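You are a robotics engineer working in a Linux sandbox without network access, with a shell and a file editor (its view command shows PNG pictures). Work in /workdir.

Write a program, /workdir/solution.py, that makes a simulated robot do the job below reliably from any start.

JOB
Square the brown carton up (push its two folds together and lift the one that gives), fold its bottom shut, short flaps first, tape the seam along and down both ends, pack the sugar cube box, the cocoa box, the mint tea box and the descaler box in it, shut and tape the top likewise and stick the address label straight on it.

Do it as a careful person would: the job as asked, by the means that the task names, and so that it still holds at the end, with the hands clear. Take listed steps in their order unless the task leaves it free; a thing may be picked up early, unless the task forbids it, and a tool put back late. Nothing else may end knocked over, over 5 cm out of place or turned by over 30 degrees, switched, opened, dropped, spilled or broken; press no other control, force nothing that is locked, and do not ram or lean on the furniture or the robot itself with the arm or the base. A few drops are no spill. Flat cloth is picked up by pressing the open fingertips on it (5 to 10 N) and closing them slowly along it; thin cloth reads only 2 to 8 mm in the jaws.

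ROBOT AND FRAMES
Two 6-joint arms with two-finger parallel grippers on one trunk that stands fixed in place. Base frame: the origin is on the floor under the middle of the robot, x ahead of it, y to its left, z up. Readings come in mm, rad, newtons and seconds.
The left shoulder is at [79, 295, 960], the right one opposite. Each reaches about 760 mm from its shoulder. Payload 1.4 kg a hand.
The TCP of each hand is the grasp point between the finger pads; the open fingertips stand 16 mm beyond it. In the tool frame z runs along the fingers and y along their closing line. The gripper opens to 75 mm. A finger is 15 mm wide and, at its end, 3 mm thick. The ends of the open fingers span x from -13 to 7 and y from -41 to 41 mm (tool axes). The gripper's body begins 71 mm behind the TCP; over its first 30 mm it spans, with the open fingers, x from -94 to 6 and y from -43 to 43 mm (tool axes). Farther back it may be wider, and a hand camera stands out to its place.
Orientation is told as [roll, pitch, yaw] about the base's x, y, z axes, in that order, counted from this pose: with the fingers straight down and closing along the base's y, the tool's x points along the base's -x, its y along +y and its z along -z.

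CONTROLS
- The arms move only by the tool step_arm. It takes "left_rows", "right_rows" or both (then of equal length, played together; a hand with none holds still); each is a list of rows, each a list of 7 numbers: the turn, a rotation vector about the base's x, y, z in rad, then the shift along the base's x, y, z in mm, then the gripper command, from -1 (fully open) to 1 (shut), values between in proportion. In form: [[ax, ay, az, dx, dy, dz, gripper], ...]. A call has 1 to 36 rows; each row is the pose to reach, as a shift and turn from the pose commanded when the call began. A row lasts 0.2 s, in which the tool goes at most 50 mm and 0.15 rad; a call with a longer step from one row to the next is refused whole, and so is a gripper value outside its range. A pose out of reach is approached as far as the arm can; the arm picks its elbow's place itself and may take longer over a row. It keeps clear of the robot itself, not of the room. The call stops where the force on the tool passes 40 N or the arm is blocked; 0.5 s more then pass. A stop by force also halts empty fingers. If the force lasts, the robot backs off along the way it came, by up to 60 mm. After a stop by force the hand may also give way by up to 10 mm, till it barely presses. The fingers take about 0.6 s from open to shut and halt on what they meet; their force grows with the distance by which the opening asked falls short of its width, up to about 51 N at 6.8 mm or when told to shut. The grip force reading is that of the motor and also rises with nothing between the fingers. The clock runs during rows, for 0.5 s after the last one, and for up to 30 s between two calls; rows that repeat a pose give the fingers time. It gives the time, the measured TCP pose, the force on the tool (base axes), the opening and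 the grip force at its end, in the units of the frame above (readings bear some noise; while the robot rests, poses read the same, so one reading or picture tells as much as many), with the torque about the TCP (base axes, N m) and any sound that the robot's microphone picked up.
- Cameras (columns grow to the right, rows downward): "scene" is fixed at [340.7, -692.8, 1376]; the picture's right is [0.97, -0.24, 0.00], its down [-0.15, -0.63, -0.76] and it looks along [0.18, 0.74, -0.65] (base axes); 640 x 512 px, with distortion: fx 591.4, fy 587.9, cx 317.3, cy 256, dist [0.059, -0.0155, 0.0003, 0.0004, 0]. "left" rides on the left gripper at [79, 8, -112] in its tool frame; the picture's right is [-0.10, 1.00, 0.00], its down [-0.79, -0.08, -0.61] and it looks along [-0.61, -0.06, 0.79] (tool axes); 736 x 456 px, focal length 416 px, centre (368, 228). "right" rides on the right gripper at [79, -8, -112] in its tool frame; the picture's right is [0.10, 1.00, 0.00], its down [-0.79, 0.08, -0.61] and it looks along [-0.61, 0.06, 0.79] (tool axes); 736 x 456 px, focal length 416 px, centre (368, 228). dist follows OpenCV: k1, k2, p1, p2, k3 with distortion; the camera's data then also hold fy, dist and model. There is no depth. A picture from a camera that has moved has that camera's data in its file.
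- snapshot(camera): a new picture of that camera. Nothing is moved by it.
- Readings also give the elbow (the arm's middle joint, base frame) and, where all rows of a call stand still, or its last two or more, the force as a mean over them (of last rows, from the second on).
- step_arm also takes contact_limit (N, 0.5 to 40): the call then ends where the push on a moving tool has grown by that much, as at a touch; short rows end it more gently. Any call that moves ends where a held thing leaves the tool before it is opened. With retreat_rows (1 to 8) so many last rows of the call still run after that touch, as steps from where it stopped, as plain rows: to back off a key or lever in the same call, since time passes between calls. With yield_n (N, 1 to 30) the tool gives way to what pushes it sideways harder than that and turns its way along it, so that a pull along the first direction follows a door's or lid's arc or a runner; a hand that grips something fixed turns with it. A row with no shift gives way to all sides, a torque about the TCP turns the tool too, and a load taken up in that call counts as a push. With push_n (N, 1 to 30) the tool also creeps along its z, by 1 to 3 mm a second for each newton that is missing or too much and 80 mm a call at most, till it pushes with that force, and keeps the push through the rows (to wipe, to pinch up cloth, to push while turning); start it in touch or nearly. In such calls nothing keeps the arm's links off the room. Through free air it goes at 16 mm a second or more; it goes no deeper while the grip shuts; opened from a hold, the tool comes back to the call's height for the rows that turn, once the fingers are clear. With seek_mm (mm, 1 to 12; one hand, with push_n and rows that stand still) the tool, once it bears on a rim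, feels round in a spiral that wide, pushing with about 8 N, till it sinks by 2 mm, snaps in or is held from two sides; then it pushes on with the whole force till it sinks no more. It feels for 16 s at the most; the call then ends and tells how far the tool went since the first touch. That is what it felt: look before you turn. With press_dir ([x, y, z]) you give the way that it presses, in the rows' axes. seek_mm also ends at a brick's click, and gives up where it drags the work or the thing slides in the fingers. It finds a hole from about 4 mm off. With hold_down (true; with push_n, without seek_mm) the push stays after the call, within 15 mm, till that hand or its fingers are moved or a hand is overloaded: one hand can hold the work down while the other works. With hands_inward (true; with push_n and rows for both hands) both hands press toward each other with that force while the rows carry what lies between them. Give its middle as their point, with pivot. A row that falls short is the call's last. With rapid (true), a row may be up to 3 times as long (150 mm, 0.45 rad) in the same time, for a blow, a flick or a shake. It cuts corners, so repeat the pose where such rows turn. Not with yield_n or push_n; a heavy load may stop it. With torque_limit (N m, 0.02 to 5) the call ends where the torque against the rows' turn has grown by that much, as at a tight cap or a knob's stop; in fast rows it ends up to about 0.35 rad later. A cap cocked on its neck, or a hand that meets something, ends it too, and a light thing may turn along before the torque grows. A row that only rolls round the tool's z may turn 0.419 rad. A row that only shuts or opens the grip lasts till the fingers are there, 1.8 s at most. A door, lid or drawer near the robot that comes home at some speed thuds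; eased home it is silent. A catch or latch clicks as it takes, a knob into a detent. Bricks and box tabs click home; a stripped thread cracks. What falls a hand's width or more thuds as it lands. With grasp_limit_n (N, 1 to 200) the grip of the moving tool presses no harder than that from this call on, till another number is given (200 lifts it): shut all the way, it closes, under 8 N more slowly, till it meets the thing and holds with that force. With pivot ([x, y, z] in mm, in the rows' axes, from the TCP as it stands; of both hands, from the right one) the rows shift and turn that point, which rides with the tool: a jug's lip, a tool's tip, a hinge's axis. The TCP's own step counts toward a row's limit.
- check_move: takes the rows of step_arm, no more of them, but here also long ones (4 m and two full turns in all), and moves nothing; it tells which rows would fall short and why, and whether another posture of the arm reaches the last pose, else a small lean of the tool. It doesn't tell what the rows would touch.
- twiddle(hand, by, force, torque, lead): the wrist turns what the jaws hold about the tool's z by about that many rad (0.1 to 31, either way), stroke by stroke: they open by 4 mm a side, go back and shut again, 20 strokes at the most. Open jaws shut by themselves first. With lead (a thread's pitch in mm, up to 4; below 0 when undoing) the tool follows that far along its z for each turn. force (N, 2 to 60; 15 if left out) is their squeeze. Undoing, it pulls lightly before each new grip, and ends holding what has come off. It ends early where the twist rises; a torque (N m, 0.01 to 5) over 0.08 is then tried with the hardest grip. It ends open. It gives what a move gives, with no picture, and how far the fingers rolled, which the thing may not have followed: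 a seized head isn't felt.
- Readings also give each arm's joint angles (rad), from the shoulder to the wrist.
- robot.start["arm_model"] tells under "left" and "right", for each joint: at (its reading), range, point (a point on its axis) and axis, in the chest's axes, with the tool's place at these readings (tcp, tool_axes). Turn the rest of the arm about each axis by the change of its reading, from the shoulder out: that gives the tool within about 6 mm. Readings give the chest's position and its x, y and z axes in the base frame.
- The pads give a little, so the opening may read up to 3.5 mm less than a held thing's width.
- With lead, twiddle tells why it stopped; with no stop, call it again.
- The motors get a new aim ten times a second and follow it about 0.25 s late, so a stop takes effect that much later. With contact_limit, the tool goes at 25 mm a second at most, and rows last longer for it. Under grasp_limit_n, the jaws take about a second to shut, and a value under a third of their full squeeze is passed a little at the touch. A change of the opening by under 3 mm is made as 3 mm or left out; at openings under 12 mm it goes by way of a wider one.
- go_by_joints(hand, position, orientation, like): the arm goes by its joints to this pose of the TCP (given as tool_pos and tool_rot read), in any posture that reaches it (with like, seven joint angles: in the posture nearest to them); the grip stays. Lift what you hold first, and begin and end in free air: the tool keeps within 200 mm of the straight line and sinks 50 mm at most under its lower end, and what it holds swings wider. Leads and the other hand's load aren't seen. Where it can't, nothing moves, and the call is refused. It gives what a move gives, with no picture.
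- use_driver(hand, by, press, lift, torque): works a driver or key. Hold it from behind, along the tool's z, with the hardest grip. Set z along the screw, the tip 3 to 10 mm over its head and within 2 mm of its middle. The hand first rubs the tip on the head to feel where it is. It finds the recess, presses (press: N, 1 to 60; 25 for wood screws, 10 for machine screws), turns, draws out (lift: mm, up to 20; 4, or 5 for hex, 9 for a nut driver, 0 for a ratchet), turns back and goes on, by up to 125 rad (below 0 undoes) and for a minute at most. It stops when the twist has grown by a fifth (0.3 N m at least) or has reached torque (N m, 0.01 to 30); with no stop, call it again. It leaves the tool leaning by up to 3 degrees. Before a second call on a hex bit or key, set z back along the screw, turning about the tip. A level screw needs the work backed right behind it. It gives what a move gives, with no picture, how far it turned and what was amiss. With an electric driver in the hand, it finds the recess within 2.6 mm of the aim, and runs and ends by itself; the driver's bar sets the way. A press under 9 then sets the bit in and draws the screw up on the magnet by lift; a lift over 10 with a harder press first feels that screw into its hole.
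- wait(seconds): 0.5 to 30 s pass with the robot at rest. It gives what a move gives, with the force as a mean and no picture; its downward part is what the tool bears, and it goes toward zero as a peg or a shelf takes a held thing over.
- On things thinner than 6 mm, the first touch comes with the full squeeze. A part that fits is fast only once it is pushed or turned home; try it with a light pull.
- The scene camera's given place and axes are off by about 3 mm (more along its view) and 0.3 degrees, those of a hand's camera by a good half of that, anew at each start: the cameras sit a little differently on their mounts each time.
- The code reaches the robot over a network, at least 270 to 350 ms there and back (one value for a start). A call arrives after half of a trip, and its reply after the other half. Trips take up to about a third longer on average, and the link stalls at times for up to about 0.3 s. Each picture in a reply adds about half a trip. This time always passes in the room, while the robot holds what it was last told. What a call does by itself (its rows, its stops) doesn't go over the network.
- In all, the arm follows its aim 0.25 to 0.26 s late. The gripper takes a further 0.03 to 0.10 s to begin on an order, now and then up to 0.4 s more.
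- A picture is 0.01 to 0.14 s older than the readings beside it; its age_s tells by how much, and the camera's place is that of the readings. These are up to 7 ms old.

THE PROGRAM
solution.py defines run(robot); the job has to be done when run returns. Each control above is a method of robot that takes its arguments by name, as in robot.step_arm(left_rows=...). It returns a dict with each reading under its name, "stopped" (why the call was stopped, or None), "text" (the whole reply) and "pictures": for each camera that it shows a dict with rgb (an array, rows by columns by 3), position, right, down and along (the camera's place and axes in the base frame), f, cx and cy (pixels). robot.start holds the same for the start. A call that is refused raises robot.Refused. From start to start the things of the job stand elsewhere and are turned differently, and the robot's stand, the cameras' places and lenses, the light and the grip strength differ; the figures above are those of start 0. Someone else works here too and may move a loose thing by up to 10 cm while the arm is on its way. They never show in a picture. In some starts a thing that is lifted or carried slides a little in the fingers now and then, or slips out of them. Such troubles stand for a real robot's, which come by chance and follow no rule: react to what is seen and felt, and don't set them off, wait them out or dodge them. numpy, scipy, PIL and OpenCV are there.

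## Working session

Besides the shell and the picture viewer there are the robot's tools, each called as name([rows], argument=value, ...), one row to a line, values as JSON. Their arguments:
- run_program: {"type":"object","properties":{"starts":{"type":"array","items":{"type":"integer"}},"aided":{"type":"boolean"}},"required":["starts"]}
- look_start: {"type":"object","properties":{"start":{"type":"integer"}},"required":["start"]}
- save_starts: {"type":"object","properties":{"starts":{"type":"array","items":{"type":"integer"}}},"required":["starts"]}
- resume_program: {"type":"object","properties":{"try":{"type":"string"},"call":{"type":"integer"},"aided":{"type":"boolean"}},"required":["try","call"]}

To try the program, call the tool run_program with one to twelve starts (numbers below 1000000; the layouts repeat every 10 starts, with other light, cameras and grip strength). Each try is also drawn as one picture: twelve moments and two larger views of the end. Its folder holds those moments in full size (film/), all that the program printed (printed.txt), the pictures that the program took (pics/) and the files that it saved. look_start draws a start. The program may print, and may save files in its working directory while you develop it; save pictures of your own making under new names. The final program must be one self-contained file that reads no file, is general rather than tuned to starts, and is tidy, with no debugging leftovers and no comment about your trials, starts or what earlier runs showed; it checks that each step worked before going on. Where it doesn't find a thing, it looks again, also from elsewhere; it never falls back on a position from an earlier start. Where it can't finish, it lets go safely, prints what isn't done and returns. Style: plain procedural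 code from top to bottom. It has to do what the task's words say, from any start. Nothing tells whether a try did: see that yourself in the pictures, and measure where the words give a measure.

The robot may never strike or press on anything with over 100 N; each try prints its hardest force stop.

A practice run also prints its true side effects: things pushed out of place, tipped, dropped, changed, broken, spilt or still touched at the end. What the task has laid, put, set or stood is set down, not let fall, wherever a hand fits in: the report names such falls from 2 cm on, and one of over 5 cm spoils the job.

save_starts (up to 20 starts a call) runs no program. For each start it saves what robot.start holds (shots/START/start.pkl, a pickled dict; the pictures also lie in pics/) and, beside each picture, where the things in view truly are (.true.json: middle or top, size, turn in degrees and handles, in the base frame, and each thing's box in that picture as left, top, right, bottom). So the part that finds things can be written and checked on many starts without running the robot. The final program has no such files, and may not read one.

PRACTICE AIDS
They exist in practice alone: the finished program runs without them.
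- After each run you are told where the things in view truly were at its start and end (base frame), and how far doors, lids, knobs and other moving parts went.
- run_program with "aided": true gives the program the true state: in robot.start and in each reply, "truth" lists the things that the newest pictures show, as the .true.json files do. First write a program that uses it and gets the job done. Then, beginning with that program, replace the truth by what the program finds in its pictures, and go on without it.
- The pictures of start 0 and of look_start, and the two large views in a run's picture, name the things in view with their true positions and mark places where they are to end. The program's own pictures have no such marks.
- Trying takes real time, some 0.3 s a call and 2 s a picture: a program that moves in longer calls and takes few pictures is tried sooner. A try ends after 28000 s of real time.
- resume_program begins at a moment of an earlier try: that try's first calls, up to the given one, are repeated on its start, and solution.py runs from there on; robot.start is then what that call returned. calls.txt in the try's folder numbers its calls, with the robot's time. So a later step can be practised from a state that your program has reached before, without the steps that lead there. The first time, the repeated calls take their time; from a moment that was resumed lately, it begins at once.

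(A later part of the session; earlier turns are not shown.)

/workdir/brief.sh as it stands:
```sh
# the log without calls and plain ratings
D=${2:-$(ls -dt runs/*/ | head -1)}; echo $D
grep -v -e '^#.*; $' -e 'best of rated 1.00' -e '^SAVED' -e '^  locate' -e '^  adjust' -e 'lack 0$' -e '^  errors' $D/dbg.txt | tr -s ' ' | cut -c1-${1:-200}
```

```bash
cd /workdir && sed -n 1,235p steps.py
```

```text
#### Choosing places and postures
def best(options,ratings):
    """The first of the options whose ratings all reach 1, or else the one whose worst rating is highest."""
    top,choice=-np.inf,None
    for option in options:
        worst=1.; DEV.k=0
        for rating in ratings(option):
            DEV.k+=1
            if rating<worst: DEV.w=DEV.k
            worst=min(worst,rating)
            if worst<top+0.04: break
        else: top,choice=worst,option; DEV.at=vars(DEV).get('w')
        if top>0.95: break
    log('  best of rated %.2f'%top,'@%s'%DEV.at,ratings.__qualname__)
    return choice
def surroundings(*spared):
    """Points of all the things but the carton."""
    return cloud([part for name in G.things if name not in spared for part in solids(name)],15)
def reachable(h,*poses):
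    margin=room(h,*poses); return margin/0.12 if margin>0.02 else margin-9
def fitness(h,w,poses,points):
    """Ratings of how far a hand in these poses is within reach, and how far from the points and the table."""
    for M in poses:
        yield reachable(h,M); yield min(hand_gaps(M,w,points).min(),hand_height(M,w)+4)/12
def spaced(slabs,points,gap=15): return(slab_gap(points,[s])/gap for s in slabs)
def places(x,y,z,headings):
    """Frames for the carton's middle round a place, the nearest first; the headings of its length are in degrees."""
    grid=product(range(-75,76,15),range(-90,91,15),range(len(headings)))
    for dx,dy,k in sorted(grid,key=lambda at: np.hypot(at[0],at[1])+12*at[2]):
        if x+dx>G.table_front+60: yield pose([x+dx,y+dy,z],Rz(rad(headings[k]-90)))
def expect(*states):
    """Note what may become of the carton in this step."""
    G.outcomes=list(states)
def hold(h,name,grasp,balls):
    """Note that a hand has a thing, with this pose in the thing's frame."""
    G.held[h]=SimpleNamespace(name=name,grasp=grasp,source=G.things.pop(name)); G.load[h]=np.c_[ap(inv(grasp),balls[:,:3]),balls[:,3]]; G.sought=None
def release(h):
    G.held[h]=None; G.load[h]=np.zeros((0,4)); G.weight[h]=(0,None)
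def lay(h,place):
    """Set down on the table what a hand holds."""
    name=G.held[h].name; P=place@G.held[h].grasp
    travel(**{h:shift(P,EZ*45)}); move(12,**{h:shift(P,EZ*20)}); settle(h); move(5,**{h:shift(P,EZ*3)})
    release(h); G.things[name]=place; move(4,hold=2,**{h:P}); grip(h,min(75,width(h)+28),grasp_limit_n=200); move(15,**{h:toward(h,P,EZ*70)})
def review(*states):
    """Get the hands out of the way and see what has become of the carton."""
    before,G.carton=G.carton,states[0]; park(); G.carton=before; see_carton(*states)

#### Squaring the carton up
def pin_pose(C,y,z): return tip(ap(C,[30,y,z]),facing(azimuth(C[:3,1])-0.3,0.85,-PI/2))
def bend_pose(C,skew,lean,force=0.):
    """The right hand on the raised fold or, once that is upright, on the wall under it."""
    low=np.clip((PI/2-skew)/0.3,0,1); along=np.array([np.cos(skew),0,np.sin(skew)]); normal=np.cross(EY,along)
    place=[105,-15,CARD]+(along*150+[6,0,-20])*low+(along*128+normal*6)*(1-low)
    return press('right',tip(ap(C,place),Rz(azimuth(C[:3,1]))@Rx(0.1)@Ry(-lean)@DOWN),C[:3,:3]@normal*-force)
def square_place():
    """Where the carton can be opened, bent over and picked up, as a frame of its front wall."""
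    points=surroundings()
    def ratings(M):
        C=M@pose([0,0,0],Rz(-PI/2))
        yield from fitness('left',0,[pin_pose(C,*at) for at in((-165,55),(-112,3))],points)
        yield from fitness('right',0,[shift(bend_pose(C,rad(31),0.4),C[:3,0]*20)],points)
        for skew in(31,90,138): yield from spaced(panels(carton(C,rad(skew),np.zeros(8))),points)
        for h in SIDE: yield from fitness(h,36,[clamp_pose(h,shift(M,EZ*78),0,GRAB[False],20)],points)
    return best(places(495,-35,TABLE,[90]),ratings)@pose([0,0,0],Rz(-PI/2))
def open_folds():
    """Push the two folds together, lift the one that gives, and take the opening carton to its place."""
    if G.carton.skew>rad(15): return
    goal=square_place(); points=surroundings(); edge={h:np.array([-3,-3.3*SIDE[h],16]) for h in SIDE}
    expect(*[carton(frame,rad(31),np.zeros(8)) for frame in(goal,G.carton.frame)])
    def finger(h,frame,u,z,tilt,lean,inward=0.,down=0.):
        M=tip(ap(frame,[u,0,z]),frame[:3,:3]@Rz(PI/2)@Rx(-SIDE[h]*tilt)@Ry(-lean)@DOWN,edge[h])
        return press(h,M,frame[:3,0]*inward*SIDE[h]-EZ*down,edge[h])
    def found(h): return ap(inv(C)@here(h),edge[h])
    def leans(C,goal):
        """The fingers' leans, and how well each will do: the left hand's, and the right hand's at first and at last."""
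        needs=[('left',(C,-118,90,.3,0),(C,-105,2,.3,20),(goal,-107,2,.35,12),(goal,-135,60,.4,0)),('right',(C,268,90,.25,0),(C,255,9,.25,20)),('right',(goal,115,145,0,5),(goal,200,150,0,0))]
        for h,*ats in needs:
            def ratings(lean):
                for *at,force in ats: yield reachable(h,finger(h,*at,lean,force))/1.2; yield hand_gaps(finger(h,*at,lean),0,points).min()/6
            lean=best(np.arange(0,0.8,0.05),ratings); yield lean,min(ratings(lean))
    C=G.carton.frame; offset=best([pose(EY*y) for y in(0,-12,12,-24,24,-34,34)],lambda offset: (rating for _,rating in leans(C@offset,goal@offset)))
    C,goal=C@offset,goal@offset; left,early,late=(lean for lean,_ in leans(C,goal))
    travel({'left':0,'right':0},left=finger('left',C,-115,90,.3,left),right=finger('right',C,265,90,.25,early)); confirm_carton()
    move(15,left=finger('left',C,-115,14,.3,left),right=finger('right',C,265,14,.25,early)); settle('left','right')
    # Both hands feel for the table; the right one then stays a little above it.
    low=2+10*left; move(4,left=finger('left',C,-112,low,.3,left,0,3),right=finger('right',C,262,2+10*early,.25,early,0,3))
    high=found('right')[2]+6; move(4,right=finger('right',C,262,high,.25,early)); settle('right',within=0.7)
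    for stride,force,lift in((6,5,0),(12,20,0),(5,20,20),(5,20,42)):
        move(stride,hold=1,left=finger('left',C,-105,low,.3,left,force,3),right=finger('right',C,255-lift**2/500,high+lift,.25,early,force,force*lift/360))
        log('  folds',found('left'),found('right'),norm(found('left')-found('right')))
        require(norm(found('left')-found('right'))>320,'the fingers missed the folds')
    def opened(skew,force,gone,tilt,under):
        frame=blend(C,goal,gone); at=np.array([107+150*np.cos(rad(skew)),1+150*np.sin(rad(skew))-under]); push=force*unit(at+[105,0])
        return finger('left',frame,-105,low,.3+.1*gone,left,push[0]+2*(gone>0)),finger('right',frame,*at,tilt,early+(late-early)*gone,*push)
    for stage in((25,10,0,.2,0),(35,7,0,.1,0),(45,6,.3,0,2),(55,6,1,0,5),(70,5,1,0,10),(84,5,1,0,14)): move(10,**dict(zip(SIDE,opened(*stage))))
    way=[opened(skew,force,1,0,under) for skew,force,under in((65,2,10),(50,1,8),(38,0,6),(32,0,3))]
    move(12,**dict(zip(SIDE,map(list,zip(*way))))); out=goal[:3,0]*15
    move(15,left=[toward('left',G.aim['left'],d) for d in(EZ*3-out,EZ*100-out*1.6)],right=[toward('right',G.aim['right'],out+EZ*z) for z in(5,90)])
    review(*G.outcomes,G.carton); require(G.carton.skew>rad(15),'the carton stayed flat')
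def overbend():
    """Pin the carton by a flap and hold it bent well past square, so that it springs back to square."""
    C,skew=G.carton.frame,G.carton.skew
    if skew>rad(83): return
    expect(carton(C,PI/2,np.zeros(8))); skews=np.linspace(skew,rad(142 if skew<rad(60) else 148),10)
    lean=best(np.arange(0.1,0.9,0.05),lambda lean: (reachable('right',bend_pose(C,a,lean)) for a in skews))
    first=shift(bend_pose(C,skew,lean),C[:3,0]*20); pins=[pin_pose(C,*at) for at in((-165,55),(-135,14),(-112,8),(-112,3))]
    travel({'left':0,'right':0},left=pins[0],right=shift(first,EZ*60)); confirm_carton()
    move(12,left=pins[1],right=first); settle('left'); move(6,left=pins[2:]); move(12,hold=2,left=press('left',pins[3],-EZ*9))
    way=[bend_pose(C,a,lean,min(4,(a-skew)*5)) for a in skews]
    move(10,hold=1,right=way[:5]); move(10,hold=2,right=way[5:]); wait(20)
    back=[bend_pose(C,a,lean) for a in np.linspace(skews[-1],rad(70),7)]
    move(12,right=back+[shift(back[-1],C[:3,0]*20+EZ*60)]); move(12,left=pins[2::-1])
    review(*G.outcomes,G.carton); require(abs(G.carton.skew-PI/2)<rad(8) or G.carton.skew>PI/2,'the carton is not square')

#### Moving the carton
def shove_point(h): return np.array([0,SIDE[h]*108,8 if middle()[2,3]>TABLE+65 else 28])
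def shove_pose(h,M,posture,force=0.,off=0.):
    normal=M[:3,1]*SIDE[h]; R=facing(azimuth(-normal)+posture[0],posture[1])
    return press(h,touch(ap(M,shove_point(h))+normal*off,normal,R),-normal*force)
def shove_postures(h,M,N):
    """Heading and tilt with which a hand presses on an end wall of the carton, at M and at N. Its fingertips only grip aslant."""
    points=surroundings(); walls=ap(inv(middle()),cloud(panels(G.carton),10)); walls=walls[norm(walls-shove_point(h),axis=1)>30]
    def ratings(A,posture):
        yield (abs(posture[0])-0.5)/0.2
        yield from fitness(h,0,[shove_pose(h,A,posture,off=off) for off in(25,0)],points); yield reachable(h,shove_pose(h,A,posture,7))
        yield hand_gaps(inv(A)@shove_pose(h,A,posture),0,walls).min()/6
    options=[np.array(posture) for posture in product(np.outer([1,-1],np.arange(0.6,1.3,0.1)).ravel()*SIDE[h],np.arange(0.45,1.2,0.12))]
    def liking(posture): return abs(posture[0])/2-posture[1]-np.sign(posture[0])*SIDE[h]
    last=best(sorted(options,key=liking),lambda posture: ratings(N,posture))
    def on_the_way(first): return(rating for t in(0,0.25,0.5,0.75) for rating in ratings(blend(M,N,t),first*(1-t)+last*t))
    return best(sorted(options,key=liking),on_the_way),last
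def shove(M,N):
    """Slide the carton between the two hands."""
    ends={h:shove_postures(h,M,N) for h in SIDE}
    def both(*stages): return {h:[shove_pose(h,blend(M,N,t),ends[h][0]*(1-t)+ends[h][1]*t,*how) for t,*how in stages] for h in SIDE}
    travel({'left':0,'right':0},**{h:way[0] for h,way in both((0,0,25)).items()}); confirm_carton()
    move(12,**both((0,0,8))); settle('left','right'); move(5,hold=1,**both((0,),(0,7)))
    move(8,hold=1,**both(*[(t,7) for t in np.linspace(0.1,1,10)])); move(8,**both((1,),(1,0,25)))
def drag(M,N):
    """Slide the open carton by its near long flap."""
    def at(A,R,back=0.): return A@pose([-76.6,0,100],R)@pose([0,0,-back])
    postures=[facing(heading,tilt) for tilt in(0.1,0.3,-0.2,0.5,-0.4) for heading in(PI/2,-PI/2)]
    R=best(postures,lambda R: (reachable('right',at(A,R,back)) for A in(M,N) for back in(0,70)))
    park('left'); travel({'right':50},right=at(M,R,70)); confirm_carton()
    move(12,right=at(M,R,50)); settle('right'); move(10,right=at(M,R)); settle('right'); pinch_card('right')
    pull=unit(N[:3,3]-M[:3,3]+1e-6)*(3.2-0.65*len(set(BOXES)&set(G.things)))
    move(6,0.04,1,right=[press('right',at(blend(M,N,t),R),pull) for t in np.linspace(0.1,1,10)]); move(6,hold=1,right=at(N,R))
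    grip('right',30); move(12,right=at(N,R,70))
def slide(N):
    """Slide the carton to a place."""
    for within in(1,1.3,1.6):
        M=middle(); N=shift(N,EZ*(M[2,3]-N[2,3]))
        if alike(M,N,12*within,0.09*within): return
        expect(placed(blend(M,N,0.5)),placed(N)); means=drag if M[2,3]<TABLE+65 and abs(G.carton.flaps[upper_flaps(G.carton)[0]])<0.25 else shove
        means(M,N); review(placed(N))
    require(alike(middle(),N,25,0.17),'the carton does not slide to its place')
def station(options,ratings):
    """Slide the carton to the best of these places, unless it will do where it is."""
    present=min(ratings(middle()))
    if present>0.7: return
    place=best(options,ratings)
    if min(ratings(place))>present+0.15: slide(place)
# Where the hands clamp the end walls: to turn the carton on to its flaps, and to lay it down again.
GRAB={False:(-22,46),True:(-62,15)}
def clamp_pose(h,M,turned,grab,out=0.,force=0.):
    """An open hand flat on an end wall of the carton, which has been turned over by so much."""
    s=SIDE[h]; angle=rad(100); lean=np.arcsin(min(np.sin(rad(24)),0.215/-np.cos(angle+turned)))
    R=M[:3,:3]@Ry(angle-PI)@Rx(-s*(PI/2-lean))@Rz(s*PI/2)@DOWN
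    return press(h,tip(ap(M,[grab[0],s*(108+out),grab[1]]),R,NAIL),-M[:3,1]*s*force)
def tumble_way(M,N):
    """The carton's frames and turns as it is lifted at M, turned a quarter away from the robot, and set down at N."""
    way=[]
    for t in np.linspace(0,1,21):
        A=blend(M,N@pose([0,0,0],Ry(PI/2)),t); A[2,3]=TABLE+24+(M[2,3]-TABLE)*np.cos(t*PI/2)+(N[2,3]-TABLE)*np.sin(t*PI/2); way.append((A,t*PI/2))
    return way+[(shift(way[-1][0],-EZ*26),PI/2)]
def tumble(to_lie):
    """Turn the carton over by a quarter between the hands: from lying on to its top flaps, or from there to lying."""
    if lying(G.carton)==to_lie: return
    grab=GRAB[to_lie]; points=surroundings()
    def holdable(M):
        yield from spaced(panels(placed(M)),points,6)
        for h in SIDE: yield from fitness(h,36,[clamp_pose(h,M,0,grab,20),clamp_pose(h,M,0,grab,0,9)],points)
        yield 1-max(0,abs(azimuth(M[:3,0]))-0.4)*3
    station(places(500,-30,middle()[2,3],[90]),holdable); M=middle()
    def ratings(N):
        end=N@pose([0,0,0],Ry(PI/2)); yield from spaced(panels(placed(end)),points)
        for h in SIDE: yield from fitness(h,36,[clamp_pose(h,end,PI/2,grab,14)],points)
        for h in SIDE: yield from fitness(h,36,(clamp_pose(h,*at,grab,0,9) for at in tumble_way(M,N)[:2:-3]),points)
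    way=tumble_way(M,best(places(*((480,-20,828) if to_lie else(435,-20,877)),[90]),ratings)); expect(placed(shift(way[-1][0],EZ*2)))
    def both(way,*how): return {h:[clamp_pose(h,*at,grab,*how) for at in way] for h in SIDE}
    travel({'left':36,'right':36},**{h:clamp_pose(h,M,0,grab,20) for h in SIDE}); confirm_carton()
    move(15,**both([(M,0)],8)); settle('left','right'); move(4,**both([(M,0)])); move(8,hold=2,**both([(M,0)],0,9))
    span=norm(ap(here('left'),NAIL)-ap(here('right'),NAIL)); log('  clamp',span); require(abs(span-216)<22,'the hands do not hold the carton')
    move(10,**both(way[:-1],0,9)); move(4,hold=2,**both(way[-1:],0,9)); move(8,**both(way[-1:])); move(8,**both([way[-1],way[-2]],14))
    review(*G.outcomes,G.carton); require(lying(G.carton)==to_lie,'the carton has not turned over')
def stand_pose(M,N,t,back=0.):
    """The left hand on the upper long flap of the carton, on its way from lying at M to standing at N."""
    A=blend(M,N@pose([0,0,0],Ry(PI/2)),t); A[2,3]=TABLE+53.7*np.sin(t*PI/2)+78.2*np.cos(t*PI/2)
    return A@pose([-114,-20,76.6],facing(-0.58,PI/2,-PI/2))@pose([0,0,-back])
def stand_fitness(M,N,points):
    yield from fitness('left',36,(stand_pose(M,N,*at) for at in((0,60),(0,),(1,55),(1,),(.25,),(.5,),(.75,))),points)
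    yield from spaced([*panels(placed(M)),*panels(placed(N@pose([0,0,0],Ry(PI/2))))],points)
def stand_up():
    """Pull the lying carton up by a flap on to its taped bottom."""
    if not lying(G.carton): return
    points=surroundings(); goal=best(*pack_places(placed(shift(middle(),-EZ*24.5)@pose([0,0,0],Ry(PI/2)))))
    slide(best(places(500,-50,828,[118,124,112]),lambda M: stand_fitness(M,pose([*goal[:2,3],803.7],M[:3,:3]),points))); M=middle()
    halfway=[pose([*place[:2,3],803.7],blend(goal,M,t)[:3,:3]) for place in(goal,*places(440,-50,0,[90])) for t in(0,0.5,1)]
    N=best(halfway[:120],lambda N: stand_fitness(M,N,points)); expect(placed(N@pose([0,0,0],Ry(PI/2))))
    travel({'left':36},left=stand_pose(M,N,0,60)); confirm_carton()
    move(12,left=stand_pose(M,N,0,45)); settle('left'); move(10,left=stand_pose(M,N,0)); settle('left'); pinch_card('left')
    move(10,0.06,1,left=[press('left',stand_pose(M,N,t),EZ*0.6*(1-t)) for t in np.linspace(0,1,13)])
    move(5,hold=1,left=press('left',G.aim['left'],-EZ*0.5)); grip('left',24); move(12,left=stand_pose(M,N,1,55))
    review(*G.outcomes,G.carton); require(not lying(G.carton),'the carton has not stood up')
def pinch_card(h):
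    grip(h,0); require(1<width(h)<6,'the fingers did not get the flap')

#### Folding the flaps
def short_flap_pose(h,M,R,angle,force=0.,off=0.,radius=60,face=1):
    """A shut hand on the outer (face 1) or inner (-1) face of an upper short flap that stands at this angle."""
    s=SIDE[h]; along=np.array([0,-s*np.sin(angle),np.cos(angle)]); normal=M[:3,:3]@[0,s*np.cos(angle),np.sin(angle)]*face
    return press(h,touch(ap(M,[0,s*106.6,47]+along*radius)+normal*(1.6+off),normal,M[:3,:3]@R),-normal*force)
def splay_pose(h,M,lean,out,force=0.,off=0.,radius=64):
    R=facing(-PI/2,lean) if h=='left' else Rx(np.interp(out,[0,1,2],[-0.12,0,0.3]))@facing(0,lean)
    return short_flap_pose(h,M,R,-out,force,off,radius,-1)
# How far each short flap is bent outward; it springs back to six tenths of that.
SPLAY={'left':rad(120),'right':rad(88)}
def splay_fitness(h,M,lean,points): return fitness(h,0,(splay_pose(h,M,lean,*at) for at in((0,0,16,100),(0.5,3),(1.2,4),(SPLAY[h],4.5))),points)
def splay():
    """Bend the short top flaps outward, out of the way of the hand that packs."""
    flaps=upper_flaps(G.carton)[2:]; rest=-0.6*np.array(list(SPLAY.values()))
    if all(G.carton.flaps[flaps]<rest+0.3): return
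    station(*pack_places(G.carton)); M=middle(); points=surroundings()
    lean={h:best(np.arange(0.25,0.9,0.05),lambda lean: splay_fitness(h,M,lean,points)) for h in SIDE}
```

```bash
cd /workdir && sed -n 236,470p steps.py
```

```text
    start=dict(zip(SIDE,np.clip(-G.carton.flaps[flaps],0,1))); expect(folded(flaps,rest))
    def both(*stages): return {h:[splay_pose(h,M,lean[h],max(start[h],part*SPLAY[h]),*how) for part,*how in stages] for h in SIDE}
    travel({'left':0,'right':0},**{h:way[0] for h,way in both((0,0,16,100)).items()}); confirm_carton(); settle('left','right')
    move(10,**both((0,0,14),(0,0,4))); outs={h:np.clip(rad(range(0,121,10)),start[h],SPLAY[h]) for h in SIDE}
    move(10,hold=1,**{h:[splay_pose(h,M,lean[h],out,np.interp(out,[0,0.5,2.1],[0,3.2,4.8])) for out in outs[h]] for h in SIDE}); wait(5)
    move(10,**both((0.83,2.8),(0.71,1.2),(0.58,),(0.5,0,25)))
    review(*G.outcomes); require(all(G.carton.flaps[flaps]<rest+0.35),'a short flap still stands up')
def fold_postures(h,M,keys):
    """Heading and tilt of a hand at each of these angles of its short flap, clear of the long flaps."""
    points=surroundings(); long=cloud(panels(G.carton)[4+upper_flaps(G.carton)[:2]],8); chosen=[]
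    options=[np.array(posture) for posture in product(np.arange(0,2.35,0.1),np.arange(0.15,1.1,0.1))]
    for angle in keys[::-1]:
        usual=[1.3,np.interp(angle,[-1.5,0,1.2,2.3,2.65],[0.9,1.05,0.8,0.75,0.3])]; later=chosen[0] if chosen else(angle,np.array(usual))
        def ratings(posture):
            for t in(0,0.5):
                between=posture*(1-t)+later[1]*t if chosen else posture; a=angle*(1-t)+later[0]*t; R=facing(-SIDE[h]*between[0],between[1])
                P=short_flap_pose(h,M,R,a,0,0,102 if a==keys[0] else 60); yield from fitness(h,0,[P],points)
                yield reachable(h,short_flap_pose(h,M,R,a,5*(a>=0))); yield hand_gaps(P,0,long).min()/9
        chosen.insert(0,(angle,best(sorted(options,key=lambda posture: norm(posture-usual)+norm(posture-later[1])/2),ratings)))
    log('  postures',h,[p for _,p in chosen])
    return np.array([posture for _,posture in chosen]).T
def fold_short(farthest):
    """Press both short flaps in past level and hold them there, so that they stay down."""
    M=middle(); flaps=upper_flaps(G.carton)[2:]; splayed=dict(zip(SIDE,np.maximum(-G.carton.flaps[flaps],0))); rest=farthest*0.62
    keys={h:[-splayed[h]-0.33,0,0.7,1.4,farthest] for h in SIDE}; postures={h:fold_postures(h,M,keys[h]) for h in SIDE}; expect(folded(flaps,rest))
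    def at(h,angle,*how):
        heading,tilt=(np.interp(angle,keys[h],values) for values in postures[h])
        return short_flap_pose(h,M,facing(-SIDE[h]*heading,tilt),angle,*how)
    travel({'left':0,'right':0},**{h:at(h,keys[h][0],0,0,102) for h in SIDE}); confirm_carton(); settle('left','right')
    move(10,**{h:[at(h,keys[h][0]*(1-t),2*t*splayed[h],0,80-20*t) for t in np.linspace(0,1,7)] for h in SIDE})
    move(10,**{h:[at(h,rad(a),min(4,a/10+3*splayed[h])) for a in range(0,61,10)] for h in SIDE})
    move(10,hold=2,**{h:[at(h,a,0.5+a*2+splayed[h],0,np.interp(a,[1.2,2,2.3,2.6],[60,55,55,60])) for a in np.linspace(rad(70),farthest,9)] for h in SIDE}); wait(30)
    log('  short',[ap(inv(M)@here(h),TIP) for h in SIDE])
    move(10,**{h:[at(h,*stage) for stage in((farthest-0.26,3.5,0,55),(farthest-0.52,2,0,55),(rest,0,0,55),(rest,0,15,50))] for h in SIDE})
    move(12,**{h:toward(h,G.aim[h],EZ*70+M[:3,1]*SIDE[h]*20) for h in SIDE})
    review(*G.outcomes); require(G.carton.flaps[flaps].min()>rad(55),'a short flap has not stayed down')
def roll_pose(M,side,angle,back=0.,force=0.):
    """The left hand on the end of the far (side 1) or near (-1) long flap."""
    P=M@pose([side*(76.6-52*np.sin(angle)),94,50.5+52*np.cos(angle)],Ry(-side*angle)@facing(-PI/2,rad(72)))
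    return press('left',P@pose([0,0,-back]),-EZ*force)
def keep_pose(M,z,force=0.): return press('right',tip(ap(M,[-24,0,z]),M[:3,:3]@facing(0,0.4),NAIL),-EZ*force)
def fold_long(side):
    """Roll a long flap down over the short ones; it springs back to about halfway."""
    flaps=upper_flaps(G.carton); flap=flaps[(side+1)//2]
    if G.carton.flaps[flap]>rad(30): return
    place_for_taping(); M=middle(); start=G.carton.flaps[flap]
    expect(folded(flap,rad(43))); springy=side>0 and G.carton.flaps[flaps[2:]].min()<rad(88)
    travel({'left':40},left=roll_pose(M,side,start,50))
    if springy: travel({'right':75},right=keep_pose(M,90))
    confirm_carton()
    if springy: move(10,right=keep_pose(M,70)); settle('right'); move(6,hold=1,right=[keep_pose(M,48),keep_pose(M,36,2)])
    move(12,left=roll_pose(M,side,start,36)); settle('left'); move(10,left=roll_pose(M,side,start)); settle('left'); pinch_card('left')
    move(8,0.07,2,left=[roll_pose(M,side,a,0,3) for a in np.linspace(start+0.05,rad(78),9)]); wait(3)
    move(8,0.06,1,left=[roll_pose(M,side,rad(a),0,force) for a,force in((66,1.5),(56,0.7),(47,0))])
    grip('left',16); move(10,left=[roll_pose(M,side,rad(47),42),shift(roll_pose(M,side,rad(47),60),EZ*15)])
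    if springy: move(12,right=[keep_pose(M,55),shift(keep_pose(M,140),-M[:3,0]*25)])
    review(*G.outcomes); require(G.carton.flaps[flap]>rad(25),'a long flap has not stayed down')

#### Taping
# The hand's pose in the gun's frame: as the gun lies at first, and turned about for taping.
CARRY_GRASP=pose([-196.5,32.5,-7],Ry(-rad(35))@DOWN)
TAPE_GRASP=pose([-190,32.5,-7],DOWN@Rz(PI))
def take_gun(grasp):
    inspect('tape gun','right',[-165,45,0],330)
    P=G.things['tape gun']@grasp; travel({'right':50},right=shift(P,EZ*70))
    move(15,right=shift(P,EZ*12)); settle('right'); move(5,right=P); settle('right'); grip('right',0)
    require(17<width('right')<27,'the fingers did not get the handle')
    hold('right','tape gun',grasp,GUN_BALLS); G.weight['right']=(4.5,ap(inv(grasp),[-125,50,0])); move(8,right=shift(P,EZ*40))
def gun_fitness(place,grasps,points): return fitness('right',50,(shift(place@grasp,EZ*z) for grasp in grasps for z in(0,70)),points)
def turn_gun():
    """Lay the gun so that it can be taken for taping."""
    home=G.things['tape gun']; points=surroundings('tape gun'); others=np.r_[points,cloud(panels(G.carton))]
    if min(gun_fitness(home,[TAPE_GRASP],points))>0.5: return
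    options=sorted(product(range(0,-101,-20),[-25],rad(range(20,81,6))),key=lambda x: 60*x[2]-x[0])
    def ratings(place):
        yield from gun_fitness(place,(TAPE_GRASP,CARRY_GRASP),points); yield from spaced(ap(place,GUN_SOLIDS),others,50)
    place=best((slid(home,*x,HUB) for x in options),ratings)
    take_gun(CARRY_GRASP); lay('right',place)
def return_gun():
    home=G.homes['tape gun']
    if alike(G.things['tape gun'],home,15,0.1): return
    take_gun(CARRY_GRASP); lay('right',home); park(); find('tape gun')
    require(alike(G.things['tape gun'],home,25,0.17),'the tape gun is not back in its place')
def gun_pose(M,y,z,lean):
    """The gun with its roller at (y, z) over the carton's seam and its handle leaning toward the left end."""
    x=-EZ*np.cos(lean)-EY*np.sin(lean); up=EZ*np.sin(lean)-EY*np.cos(lean)
    return M@pose([0,y,z],np.c_[x,up,np.cross(x,up)])
def roller_pose(M,grasp,y,z,lean,force=(0,0)): return press('right',gun_pose(M,y,z,lean)@grasp,M[:3,:3]@np.r_[0,force],inv(grasp)[:3,3])
def straddle_pose(M,y,z,force=0.): return press('left',tip(ap(M,[0,y,z]),M[:3,:3]@facing(-PI/2,0.55),NAIL),-EZ*force)
def aside_pose(M): return tip(ap(M,[140,30,100]),facing(-PI/2,1.1))
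def steady_pose(M,z,force=0.): return press('left',tip(ap(M,[45,-25,z]),facing(-1.6,1.28)),-EZ*force)
def gun_gap(P,guns):
    """Least distance from the left arm, with its hand at P, to the gun in any of these poses."""
    if room('left',P)<0: return -99.
    arm=links('left',angles('left',P)); centres=np.concatenate([ap(gun,GUN_BALLS[:,:3]) for gun in guns])
    return (cdist(arm[:,:3],centres)-arm[:,3:]-np.tile(GUN_BALLS[:,3],len(guns))).min()
GUN_LEAN=rad(57)
def place_for_taping():
    """Bring the carton to where the long flaps can be rolled down and the seam taped."""
    points=surroundings(); others=surroundings('tape gun'); on_flaps=middle()[2,3]>TABLE+100
    def ratings(M):
        yield reachable('right',roller_pose(M,TAPE_GRASP,121,1,GUN_LEAN,(-5,0)))*3
        yield reachable('left',steady_pose(M,58,12)); yield (gun_gap(steady_pose(M,58),[gun_pose(M,y,58,GUN_LEAN) for y in(92,123)])+8)/22
        if on_flaps: yield max(reachable('right',shove_pose('right',M,(-1.2,tilt),7),shove_pose('right',M,(-1.2,tilt),0,25)) for tilt in(0.7,0.9,1.15))
        guns=[gun_pose(M,*at) for at in((-150,16,0),(-119,6,0),(-100,64,0),(92,64,GUN_LEAN),(121,1,GUN_LEAN),(139,1,rad(30)))]
        yield from fitness('right',22,[P@TAPE_GRASP for P in guns]+[keep_pose(M,90)],others)
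        yield from fitness('left',40,[steady_pose(M,52),aside_pose(M),straddle_pose(M,45,118),straddle_pose(M,45,52,13)],points)
        yield from fitness('left',40,(roll_pose(M,side,a,back) for side in(1,-1) for a,back in((0,50),(0,0),(rad(78),0),(rad(47),60))),points)
        yield from spaced(panels(placed(M)),points); yield from spaced([part for P in guns for part in ap(P,GUN_SOLIDS)],others,12)
    station(places(505,-100,middle()[2,3],[140,145,135,150,130]),ratings)
def tape():
    """Hold the long flaps down, run the gun up one end, along the seam and down the other end, and cut."""
    place_for_taping(); take_gun(TAPE_GRASP); M=middle(); grasp=G.held['right'].grasp; axle=ap(inv(grasp),[0,0,0]); push=5; down=8; tail=6
    shut=folded(upper_flaps(G.carton),SHUT); expect(shut)
    def roller(*at): return roller_pose(M,grasp,*at)
    def found(): return ap(inv(M)@here('right'),axle)[1:]
    def round_corner(start,lean):
        """Feel the roller round an edge; start is the angle from upright of the face that it leaves."""
        def normal(a): return np.array([np.sin(a),np.cos(a)])
        place=first=found(); lead=6
        for _ in range(18):
            sunk=(first-place)@normal(start); log('  corner',place,lead)
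            if sunk>20: return
            a=start+np.arccos(np.clip(1-(sunk-1)/17,0,1)); onward=normal(a+PI/2)
            move(8,hold=1,right=roller(*(place+lead*onward),lean,0.5*onward-3.5*normal(min(a+0.3*(sunk>3),start+PI/2))))
            lead=lead+4 if(found()-place)@onward<2.5 else 6; place=found()
        raise Trouble('the roller does not go round an edge')
    travel({'left':68},right=roller(-150,tail+10,0),left=straddle_pose(M,45,118)); confirm_carton()
    move(10,left=straddle_pose(M,45,100)); settle('left')
    for z,force,opening in((88,1,66),(78,4,60),(68,7,52),(60,9,44),(54,11,38),(52,13,34)): move(8,openings={'left':opening},left=straddle_pose(M,45,z,force))
    held=ap(inv(M)@here('left'),NAIL); log('  straddle',held); require(held[2]<60,'the long flaps do not go down')
    see_carton(shut,retreat=False); M=middle()
    move(10,right=roller(-128,tail,0)); settle('right',point=axle); listen()
    move(4,hold=2,right=[roller(-119,tail,0),roller(-119,tail,0,(push,0))]); log('  touch',found())
    move(4,hold=1,right=roller(-119,42,0,(push,0))); round_corner(-PI/2,0); top=found()[1]; sounds=[listen()]
    move(5,hold=1,right=[roller(y,top,0,(0,-down)) for y in(-80,-10)])
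    # The tape now holds the flaps. The left hand makes way, and steadies the carton from behind the gun.
    move(10,left=[straddle_pose(M,45,50,4),straddle_pose(M,45,52),straddle_pose(M,60,85)]); travel({'left':0},left=aside_pose(M))
    move(5,0.04,1,right=[roller(85,top,GUN_LEAN,(0,-down)),roller(92,top,GUN_LEAN,(0,-push))])
    move(12,left=[steady_pose(M,z) for z in(90,64)]); settle('left'); move(8,hold=1,left=[steady_pose(M,58,force) for force in(0,12)])
    sounds.append(listen()); round_corner(0,GUN_LEAN); y,z=found()
    move(4,hold=1,right=[roller(min(y,121),z,GUN_LEAN,(-push,0)),roller(121,tail-5,GUN_LEAN,(-push,0))]); y,z=found(); sounds.append(listen()); log('  down',y,z,sounds)
    for lean in rad([50,43,36,29,22]):
        move(4,0.04,1,right=roller(y+max(0,rad(42)-lean)*26,z,lean,(-3,0))); cut='snap' in listen()
        if cut: break
    move(6,right=roller(y+18,z,lean)); move(12,left=[steady_pose(M,z) for z in(58,85)]); park('left')
    move(12,right=roller(y+25,z+90,rad(30))); lay('right',G.held['right'].source); review(shut)
    scene=snap('scene'); seam=[ap(middle(),block((-12,y,52),(12,y+15,52.2))) for y in range(-97,90,15)]; log('  seam',[round(share(scene,'tape',[part]),1) for part in seam])
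    require(all('rip' in sound and 'snap' not in sound for sound in sounds),'the tape did not run off in one piece')
    require(min(share(scene,'tape',[part]) for part in seam)>0.3,'the tape does not cover the seam')

#### Packing
# For each box: its place in the carton, and the tilt of the hand that brings it.
SLOTS={'sugar cube box':(-31,48,0.06),'cocoa box':(31,48,0.06),'mint tea box':(31,-48,0.41),'descaler box':(-31,-48,0.41)}
def box_grasp(name):
    _,y,tilt=SLOTS[name]; return pose([6*np.sign(y),0,G.sizes[name][2]/2-3],facing(0,tilt))
def stow_pose(M,name,x,y,z,lean=0.):
    """The hand with a box whose lowest edge is at height z over (x, y) of the carton, leaning away from the long wall."""
    size=G.sizes[name]; pitch=max(0,np.interp(z,[-15,15,70],[0,0.2,0.4])-SLOTS[name][2])
    return M@pose([x,y,z+size[2]/2+size[1]/2*abs(np.sin(lean))],Rz(-PI/2)@Rx(lean)@Ry(-pitch))@box_grasp(name)
def stow_way(name):
    x,y,_=SLOTS[name]; lean=0.24*np.sign(x)
    return [(0,110,108),(0,0.6*y,70),(0.9*x,y,15,lean),(x,y,-12,lean),(x,y,-48,lean)]
def pack_places(c):
    """Places for the standing carton c, rated by whether all slots are within reach and its splayed flaps leave the boxes free."""
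    points=surroundings(); c=folded(upper_flaps(c)[2:],[-0.6*SPLAY[h] for h in SIDE],c)
    picks=[shift(G.things[name]@box_grasp(name),EZ*z) for name in BOXES if name in G.things for z in(0,50)]
    def ratings(M):
        yield from fitness('left',60,(stow_pose(M,name,*at) for name in BOXES for at in stow_way(name)[::2]),points)
        walls=panels(placed(M,c)); yield from spaced(walls,points); walls=cloud(walls,20)
        for P in picks: yield hand_gaps(P,75,walls).min()/12
        for h in SIDE: yield max(min(splay_fitness(h,M,lean,points)) for lean in(0.3,0.55,0.8))
    return places(425,-40,803.7,[118,126,134,142,150,156]),ratings
def grasp_fitness(name,P,points): return fitness('left',G.sizes[name][1]+16,(P@pose([0,0,-back]) for back in(0,25,50)),points)
def take_box(name,grasp):
    """Take a box by its long sides and lift it."""
    size=G.sizes[name]; above=pose([0,0,42/grasp[2,2]])
    travel({'left':75},left=G.things[name]@grasp@above); settle('left'); spot(name,'left'); P=G.things[name]@grasp
    move(10,openings={'left':size[1]+18},left=P@pose([0,0,-28])); settle('left'); move(8,left=P); settle('left',within=2.5); grip('left',0,grasp_limit_n=25)
    require(abs(width('left')-size[1])<5,f'the fingers did not get the {name}')
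    hold('left',name,grasp,np.array([(u*(size[0]/2-20),v*8,0,26) for u in(-1,0,1) for v in(-1,1)]))
    move(12,left=[shift(P,EZ*8),shift(P@pose([0,0,-42]),EZ*8)])
def free_box(name):
    """Where the hand has no room to take a box as its slot needs it, bring it back to where it first stood."""
    place=G.things[name]; home=G.homes[name]; others=surroundings(name); points=surroundings(); M=middle()
    if alike(place,home,15,0.2) or min(grasp_fitness(name,place@box_grasp(name),np.r_[others,cloud(panels(G.carton))]))>0.3: return
    ways=sorted(product(np.arange(-0.3,0.8,0.15),(0,PI),range(-30,31,15)),key=lambda way: abs(way[0]-0.15)+way[1]+abs(way[2])/60)
    grasps=[pose([along,0,G.sizes[name][2]/2-3],facing(heading,tilt)) for tilt,heading,along in ways]
    grasp=best(grasps,lambda grasp: (rating for A in(place,home) for rating in grasp_fitness(name,A@grasp,others)))
    def aside(N):
        walls=panels(placed(N)); yield from spaced(walls,points,10)
        yield min(hand_gaps(place@grasp@pose([0,0,-back]),75,cloud(walls,20)).min() for back in(0,50))/15
    station(places(M[0,3]+20,M[1,3]-40,M[2,3],np.degrees(azimuth(M[:3,1]))+np.array([0,12,-12])),aside)
    take_box(name,grasp); lay('left',home)
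def pack(name):
    """Set a box down in its slot."""
    if name not in G.things: return
    free_box(name); station(*pack_places(G.carton)); take_box(name,box_grasp(name)); size=G.sizes[name]; M=middle(); way=stow_way(name); x,y,_,lean=way[-1]
    travel(left=stow_pose(M,name,*way[0])); confirm_carton()
    move(12,left=[stow_pose(M,name,*at) for at in way[1:3]]); settle('left'); move(6,left=[stow_pose(M,name,*at) for at in way[3:]])
    P=G.aim['left']; move(5,hold=1,left=press('left',P,-EZ*1.2)); high=here('left')[2,3]-P[2,3]; log('  stowed',high)
    require(high<12,f'the {name} does not go down into the carton')
    release('left'); grip('left',size[1]+9,grasp_limit_n=200)
    move(12,left=[stow_pose(M,name,*at) for at in((x,y,-15,lean),(0.8*x,y,10,lean),way[1],(0,90,85))])
    log('  in slot',share(snap('left'),BOXES[name][0],[ap(M@pose([x,y,size[2]/2-47],Rz(PI/2)),block(-size/2,size/2))]))

#### The label
LABEL_GRASP=tip([-43,0,0],facing(0,rad(70),-PI/2))
def label_pose(M,height,force=0.):
    """The left hand with the label's free end on the carton's top and its held end this high."""
    y=np.sqrt(100**2-min(height-3,52)**2)-57
    return press('left',M@tip([-37,y,52.1+height],facing(-PI/2,rad(70),-PI/2)),-EZ*force)
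def dab_pose(M,x,y,height,force=0.): return press('right',tip(ap(M,[x,y,52.1+height]),M[:3,:3]@facing(0.4,0.6),NAIL),-EZ*force)
def peel_label():
    """Peel the label off its feeder by the end that stands out."""
    inspect('label','left',[0,0,0],240); B=G.things['label']; P=B@LABEL_GRASP
    travel({'left':26},left=shift(P,-B[:3,0]*45)); settle('left'); move(8,left=P); settle('left'); grip('left',0)
    move(5,hold=1,left=[shift(P,EZ*up-B[:3,0]*back) for back,up in((15,0),(40,3),(70,8),(100,20),(110,60))])
    left=share(snap('scene'),'white',[ap(B,LABEL)]); log('  label left',left); snap('left')
    require(left<0.4,'the label has stayed on its feeder')
    hold('left','label',LABEL_GRASP,np.array([[0,0,0,45.],[40,0,-10,45]])); G.things['feeder']=B
def stick_label():
    """Lay the label along the carton's top and press it on."""
    require(G.held['left'],'the label has been lost'); M=middle()
    travel(left=label_pose(M,100)); confirm_carton()
    move(8,left=label_pose(M,68)); settle('left'); move(4,hold=1,left=[label_pose(M,height) for height in(52,40,25,12,5)])
    settle('left'); move(4,hold=1,left=label_pose(M,4,1))
    travel({'right':30},right=dab_pose(M,-37,-20,35)); move(8,right=dab_pose(M,-37,-20,10)); settle('right')
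    move(6,hold=1,right=[dab_pose(M,-37,-20,0,force) for force in(0,6)])
    release('left'); grip('left',8); move(4,hold=1,left=shift(label_pose(M,4),M[:3,1]*45+EZ*4)); move(12,left=shift(label_pose(M,4),M[:3,1]*70+EZ*50)); park('left')
    for y in(-45,0,20,45):
        move(10,right=[G.aim['right']]+[dab_pose(M,-37,y,10)]); move(6,hold=1,right=[dab_pose(M,-37,y,0,force) for force in(0,6)])
    move(10,right=[dab_pose(M,-37,45,height) for height in(0,40)]); review(G.carton)
    on=share(snap('scene'),'white',[ap(middle()@pose([-37,0,52.1],Rz(PI/2)),LABEL)]); log('  label on',on)
    require(on>0.4,'the label is not on the carton')
```

```bash
cd /workdir && sh brief.sh 230 runs/096_start27 | sed -n 1,400p | grep -n -e '^==' -e TROUBLE -e 'carton' -e corner -e ' down' -e seam | tail -90
```

```text
175: corner [109.8 31.4] 6
177: down 104.5603804612795 10.024655660645124 [' rip', ' snap, rip snap, rip, rip, rip rip, rip, rip', ' rip rip']
180: carton ['scene'] [ 3.7 -5.4] [3.1 0.2] seen 1.00 agree 0.91 doubt 0.3 cover 50740
181: SEE carton [498. -96. 877.] 145 sk 87 [90 90 90 90 0 0 0 0]
182: seam [np.float64(1.0), np.float64(1.0), np.float64(1.0), np.float64(1.0), np.float64(1.0), np.float64(1.0), np.float64(1.0), np.float64(1.0), np.float64(1.0), np.float64(1.0), np.float64(1.0), np.float64(1.0), np.float64(1.0)]
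183:TROUBLE the tape did not run off in one piece [('tape', 1074)]
184: carton ['scene'] [-0. -0.] [0. 0.] seen 1.00 agree 0.90 doubt 0.3 cover 50563
185: SEE carton [497. -96. 877.] 145 sk 88 [90 90 90 90 0 0 0 0]
194: carton ['scene'] [-0.2 0.1] [-0. -0.1] seen 0.56 agree 0.88 doubt 0.5 cover 14815
195: SEE carton [497. -96. 877.] 145 sk 87 [90 90 90 90 0 0 0 0] err [-4.2 -1.8 0.6] 0.2 true sk 87 [ 90 100 90 100 0 0 0 0] tilt 0
197: carton ['scene'] [ 2. -1.3] [-0.3 -0. ] seen 1.00 agree 0.89 doubt 0.3 cover 50622
198: SEE carton [492. -86. 877.] 140 sk 88 [90 90 90 90 0 0 0 0]
201: carton ['scene'] [-4.7 3.6] [0.4 0.1] seen 0.33 agree 0.66 doubt 1.0 cover -622
202: SEE carton [487. -83. 877.] 140 sk 88 [90 90 90 90 0 0 0 0] err [-8.7 1.9 0.6] 0.5 true sk 87 [ 90 100 90 100 1 0 1 0] tilt 0
204: carton ['scene'] [-2.6 5.3] [0.1 1.9] seen 0.22 agree 0.84 doubt 1.2 cover 1112
208: corner [-113.4 35. ] 6
209: corner [-114.9 41.4] 6
210: corner [-114.8 44.3] 6
211: corner [-110.4 52.6] 6
213: corner [-74. 58.7] 6
218: corner [89.2 55.9] 6
219: corner [95. 55.4] 6
220: corner [102.2 54.9] 6
221: corner [115.8 40.4] 6
222: corner [111. 33.1] 6
224: down 107.61606173574734 8.765977516048338 [' rip rip, rip rip', ' rip, rip, rip, rip rip, rip, rip rip, rip, rip', ' rip']
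227: carton ['scene'] [ 1.6 -2.4] [ 2. -0.1] seen 1.00 agree 0.89 doubt 0.3 cover 50772
228: SEE carton [494. -89. 877.] 142 sk 87 [90 90 90 90 0 0 0 0]
229: seam [np.float64(1.0), np.float64(1.0), np.float64(1.0), np.float64(1.0), np.float64(1.0), np.float64(1.0), np.float64(1.0), np.float64(1.0), np.float64(1.0), np.float64(1.0), np.float64(1.0), np.float64(1.0), np.float64(1.0)]
230:== 10 lay the carton down 98s 07:46:11
234: carton ['scene'] [0.1 0.1] [0. 0.1] seen 0.62 agree 0.89 doubt 0.4 cover 20780
235: SEE carton [494. -89. 877.] 142 sk 88 [90 90 90 90 0 0 0 0] err [-4.1 -1.9 0.6] 0.0 true sk 87 [ 90 100 90 100 0 0 2 0] tilt 0
236: carton ['scene'] [ 1. -2.7] [ 0. -0.3] seen 0.90 agree 0.91 doubt 0.3 cover 50227
237: SEE carton [576. -78. 877.] 90 sk 87 [90 90 90 90 0 0 0 0]
239: carton ['scene'] [0. 0.3] [-0.2 -0. ] seen 0.59 agree 0.87 doubt 0.5 cover 32017
240: SEE carton [576. -78. 877.] 90 sk 87 [90 90 90 90 0 0 0 0] err [-4. -1.8 0.6] -0.2 true sk 87 [ 90 99 90 100 0 0 0 0] tilt 0
242: carton ['scene'] [ 2.2 -2.7] [ 1. -0.] seen 1.00 agree 0.80 doubt 0.3 cover 57952
243: carton ['scene'] [-135.1 43.7] [ 2.7 -7.6] seen 1.00 agree 0.43 doubt 0.5 cover 51974
244: SEE carton [482. -38. 828.] 91 sk 87 [90 90 90 90 0 0 0 0]
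245:== 11 stand the carton up 104s 07:47:18
249: carton ['scene'] [-0. 0.] [ 0. -0.] seen 0.41 agree 0.83 doubt 0.4 cover 6900
250: SEE carton [482. -38. 828.] 91 sk 87 [90 90 90 90 0 0 0 0] err [-2.8 -1.8 -0.4] -0.0 true sk 87 [90 98 90 99 0 0 1 0] tilt 0
253: carton ['scene'] [ 0.9 -2.1] [-1.5 -0.1] seen 1.00 agree 0.91 doubt 0.3 cover 60171
254: SEE carton [501. -52. 828.] 116 sk 87 [90 90 90 90 0 0 0 0]
256: carton ['scene'] [ 0. -0.] [ 0. -0.] seen 0.91 agree 0.90 doubt 0.3 cover 54358
257: SEE carton [501. -52. 828.] 116 sk 87 [90 90 90 90 0 0 0 0] err [-2.6 -0.9 -0.4] 0.1 true sk 87 [90 98 90 99 0 0 1 0] tilt 0
258: carton ['scene'] [-3. 2.7] [ 0.8 0.3 -1.1 0. 0.2 -0.3] seen 1.00 agree 0.93 doubt 0.3 cover 57446
259: carton ['scene'] [-59.3 9. ] [10.7 -1.3] seen 1.00 agree 0.60 doubt 0.4 cover 60519
260: SEE carton [443. -44. 828.] 127 sk 86 [90 90 90 90 0 0 0 0]
261:TROUBLE the carton has not stood up [('stand_up', 905)]
262: carton ['scene'] [ 0. -0.] [ 0. -0.] seen 1.00 agree 0.59 doubt 0.4 cover 57662
263: carton ['scene'] [ 0. -0.] [ 0. -0.] seen 1.00 agree 0.60 doubt 0.4 cover 57637
264: carton ['scene', 'left'] [ 0. -0.] [ 0. -0.] seen 0.83 agree 0.38 doubt 0.3 cover 47346
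265: carton ['scene', 'left'] [0. 0.] [-0. 0.] seen 0.90 agree 0.46 doubt 0.3 cover 53036
266: carton ['scene', 'left'] [-0. -0.] [ 0. -0.] seen 0.85 agree 0.37 doubt 0.4 cover 46845
267: carton ['scene', 'left'] [-0. -0.] [ 0. -0.] seen 0.78 agree 0.39 doubt 0.3 cover 46818
268: carton ['scene', 'left'] [ 0. -0.2] [0. 0.1] seen 0.81 agree 0.37 doubt 0.4 cover 47455
269: carton ['scene', 'right'] [ 3. -4.] [-0. 2.5] seen 0.78 agree 0.43 doubt 0.3 cover 54698
270: carton ['scene', 'right'] [ 7.9 -5.2] [4.7 3.9] seen 0.81 agree 0.37 doubt 0.4 cover 57122
271: carton ['scene', 'right'] [ 0.4 -0.2] [-0.2 -1.5] seen 0.84 agree 0.37 doubt 0.4 cover 47383
272: carton ['scene', 'right'] [ 5.9 -5.4] [3.7 3.3] seen 0.81 agree 0.37 doubt 0.4 cover 55104
273: carton ['scene', 'right'] [ 3.8 -4.7] [-0.1 3.6] seen 0.78 agree 0.46 doubt 0.3 cover 42732
274:TROUBLE the carton is not to be seen [('recover', 1199)]
275: carton ['scene'] [ 0. -0.] [ 0. -0.] seen 1.00 agree 0.60 doubt 0.4 cover 57630
276: carton ['scene'] [ 0. -0.] [ 0. -0.] seen 1.00 agree 0.60 doubt 0.4 cover 57651
277: carton ['scene', 'left'] [ 0. -0.] [ 0. -0.] seen 0.84 agree 0.38 doubt 0.3 cover 47591
278: carton ['scene', 'left'] [-0. -0.] [-0. -0.] seen 0.90 agree 0.45 doubt 0.3 cover 52825
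279: carton ['scene', 'left'] [ 0. -0.] [ 0. -0.] seen 0.85 agree 0.37 doubt 0.4 cover 46829
280: carton ['scene', 'left'] [-0. -0.] [ 0. -0.] seen 0.79 agree 0.41 doubt 0.3 cover 47135
281: carton ['scene', 'left'] [ 0.1 -0.1] [-0.1 0.1] seen 0.80 agree 0.38 doubt 0.4 cover 47274
282: carton ['scene', 'right'] [ 3.7 -4.4] [0.2 2.5] seen 0.79 agree 0.41 doubt 0.3 cover 55180
283: carton ['scene', 'right'] [ 3.5 -4.8] [0.9 1.3] seen 0.82 agree 0.39 doubt 0.4 cover 56479
284: carton ['scene', 'right'] [ 0. -0.] [-0. -0.] seen 0.83 agree 0.37 doubt 0.4 cover 47364
285: carton ['scene', 'right'] [ 5.8 -5. ] [3.7 3. ] seen 0.81 agree 0.36 doubt 0.4 cover 55679
286: carton ['scene', 'right'] [ 0.4 -0.2] [-0.1 0.3] seen 0.79 agree 0.44 doubt 0.3 cover 42571
287:TROUBLE the carton is not to be seen [('recover', 1199)]
288: carton ['scene'] [ 0. -0.] [ 0. -0.] seen 1.00 agree 0.59 doubt 0.4 cover 57662
289: carton ['scene'] [ 0. -0.] [ 0. -0.] seen 1.00 agree 0.60 doubt 0.4 cover 57662
290: carton ['scene', 'left'] [-0. -0.] [ 0. -0.] seen 0.84 agree 0.39 doubt 0.3 cover 47426
291: carton ['scene', 'left'] [ 0.3 -0.1] [-0.3 0.1] seen 0.90 agree 0.44 doubt 0.4 cover 52650
292: carton ['scene', 'left'] [ 0. -0.] [ 0. -0.] seen 0.84 agree 0.38 doubt 0.4 cover 46608
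293: carton ['scene', 'left'] [-0.7 -0.2] [ 0.4 -0.3] seen 0.78 agree 0.48 doubt 0.3 cover 47337
294: carton ['scene', 'left'] [ 0. -0.] [ 0. -0.] seen 0.81 agree 0.37 doubt 0.4 cover 47663
295: carton ['scene', 'right'] [ 2.9 -3.7] [-0.2 2.4] seen 0.78 agree 0.43 doubt 0.3 cover 54755
296: carton ['scene', 'right'] [ 3. -4.] [-0.1 2.4] seen 0.81 agree 0.39 doubt 0.3 cover 56119
297: carton ['scene', 'right'] [ 0. -0.] [-0. -0.] seen 0.83 agree 0.37 doubt 0.4 cover 47356
298: carton ['scene', 'right'] [ 6.4 -5. ] [4.1 3.3] seen 0.81 agree 0.38 doubt 0.4 cover 54994
299: carton ['scene', 'right'] [0. 0.] [ 0. -0.] seen 0.79 agree 0.43 doubt 0.4 cover 42019
300:TROUBLE the carton is not to be seen [('recover', 1199)]
301:== END 07:49:39
```

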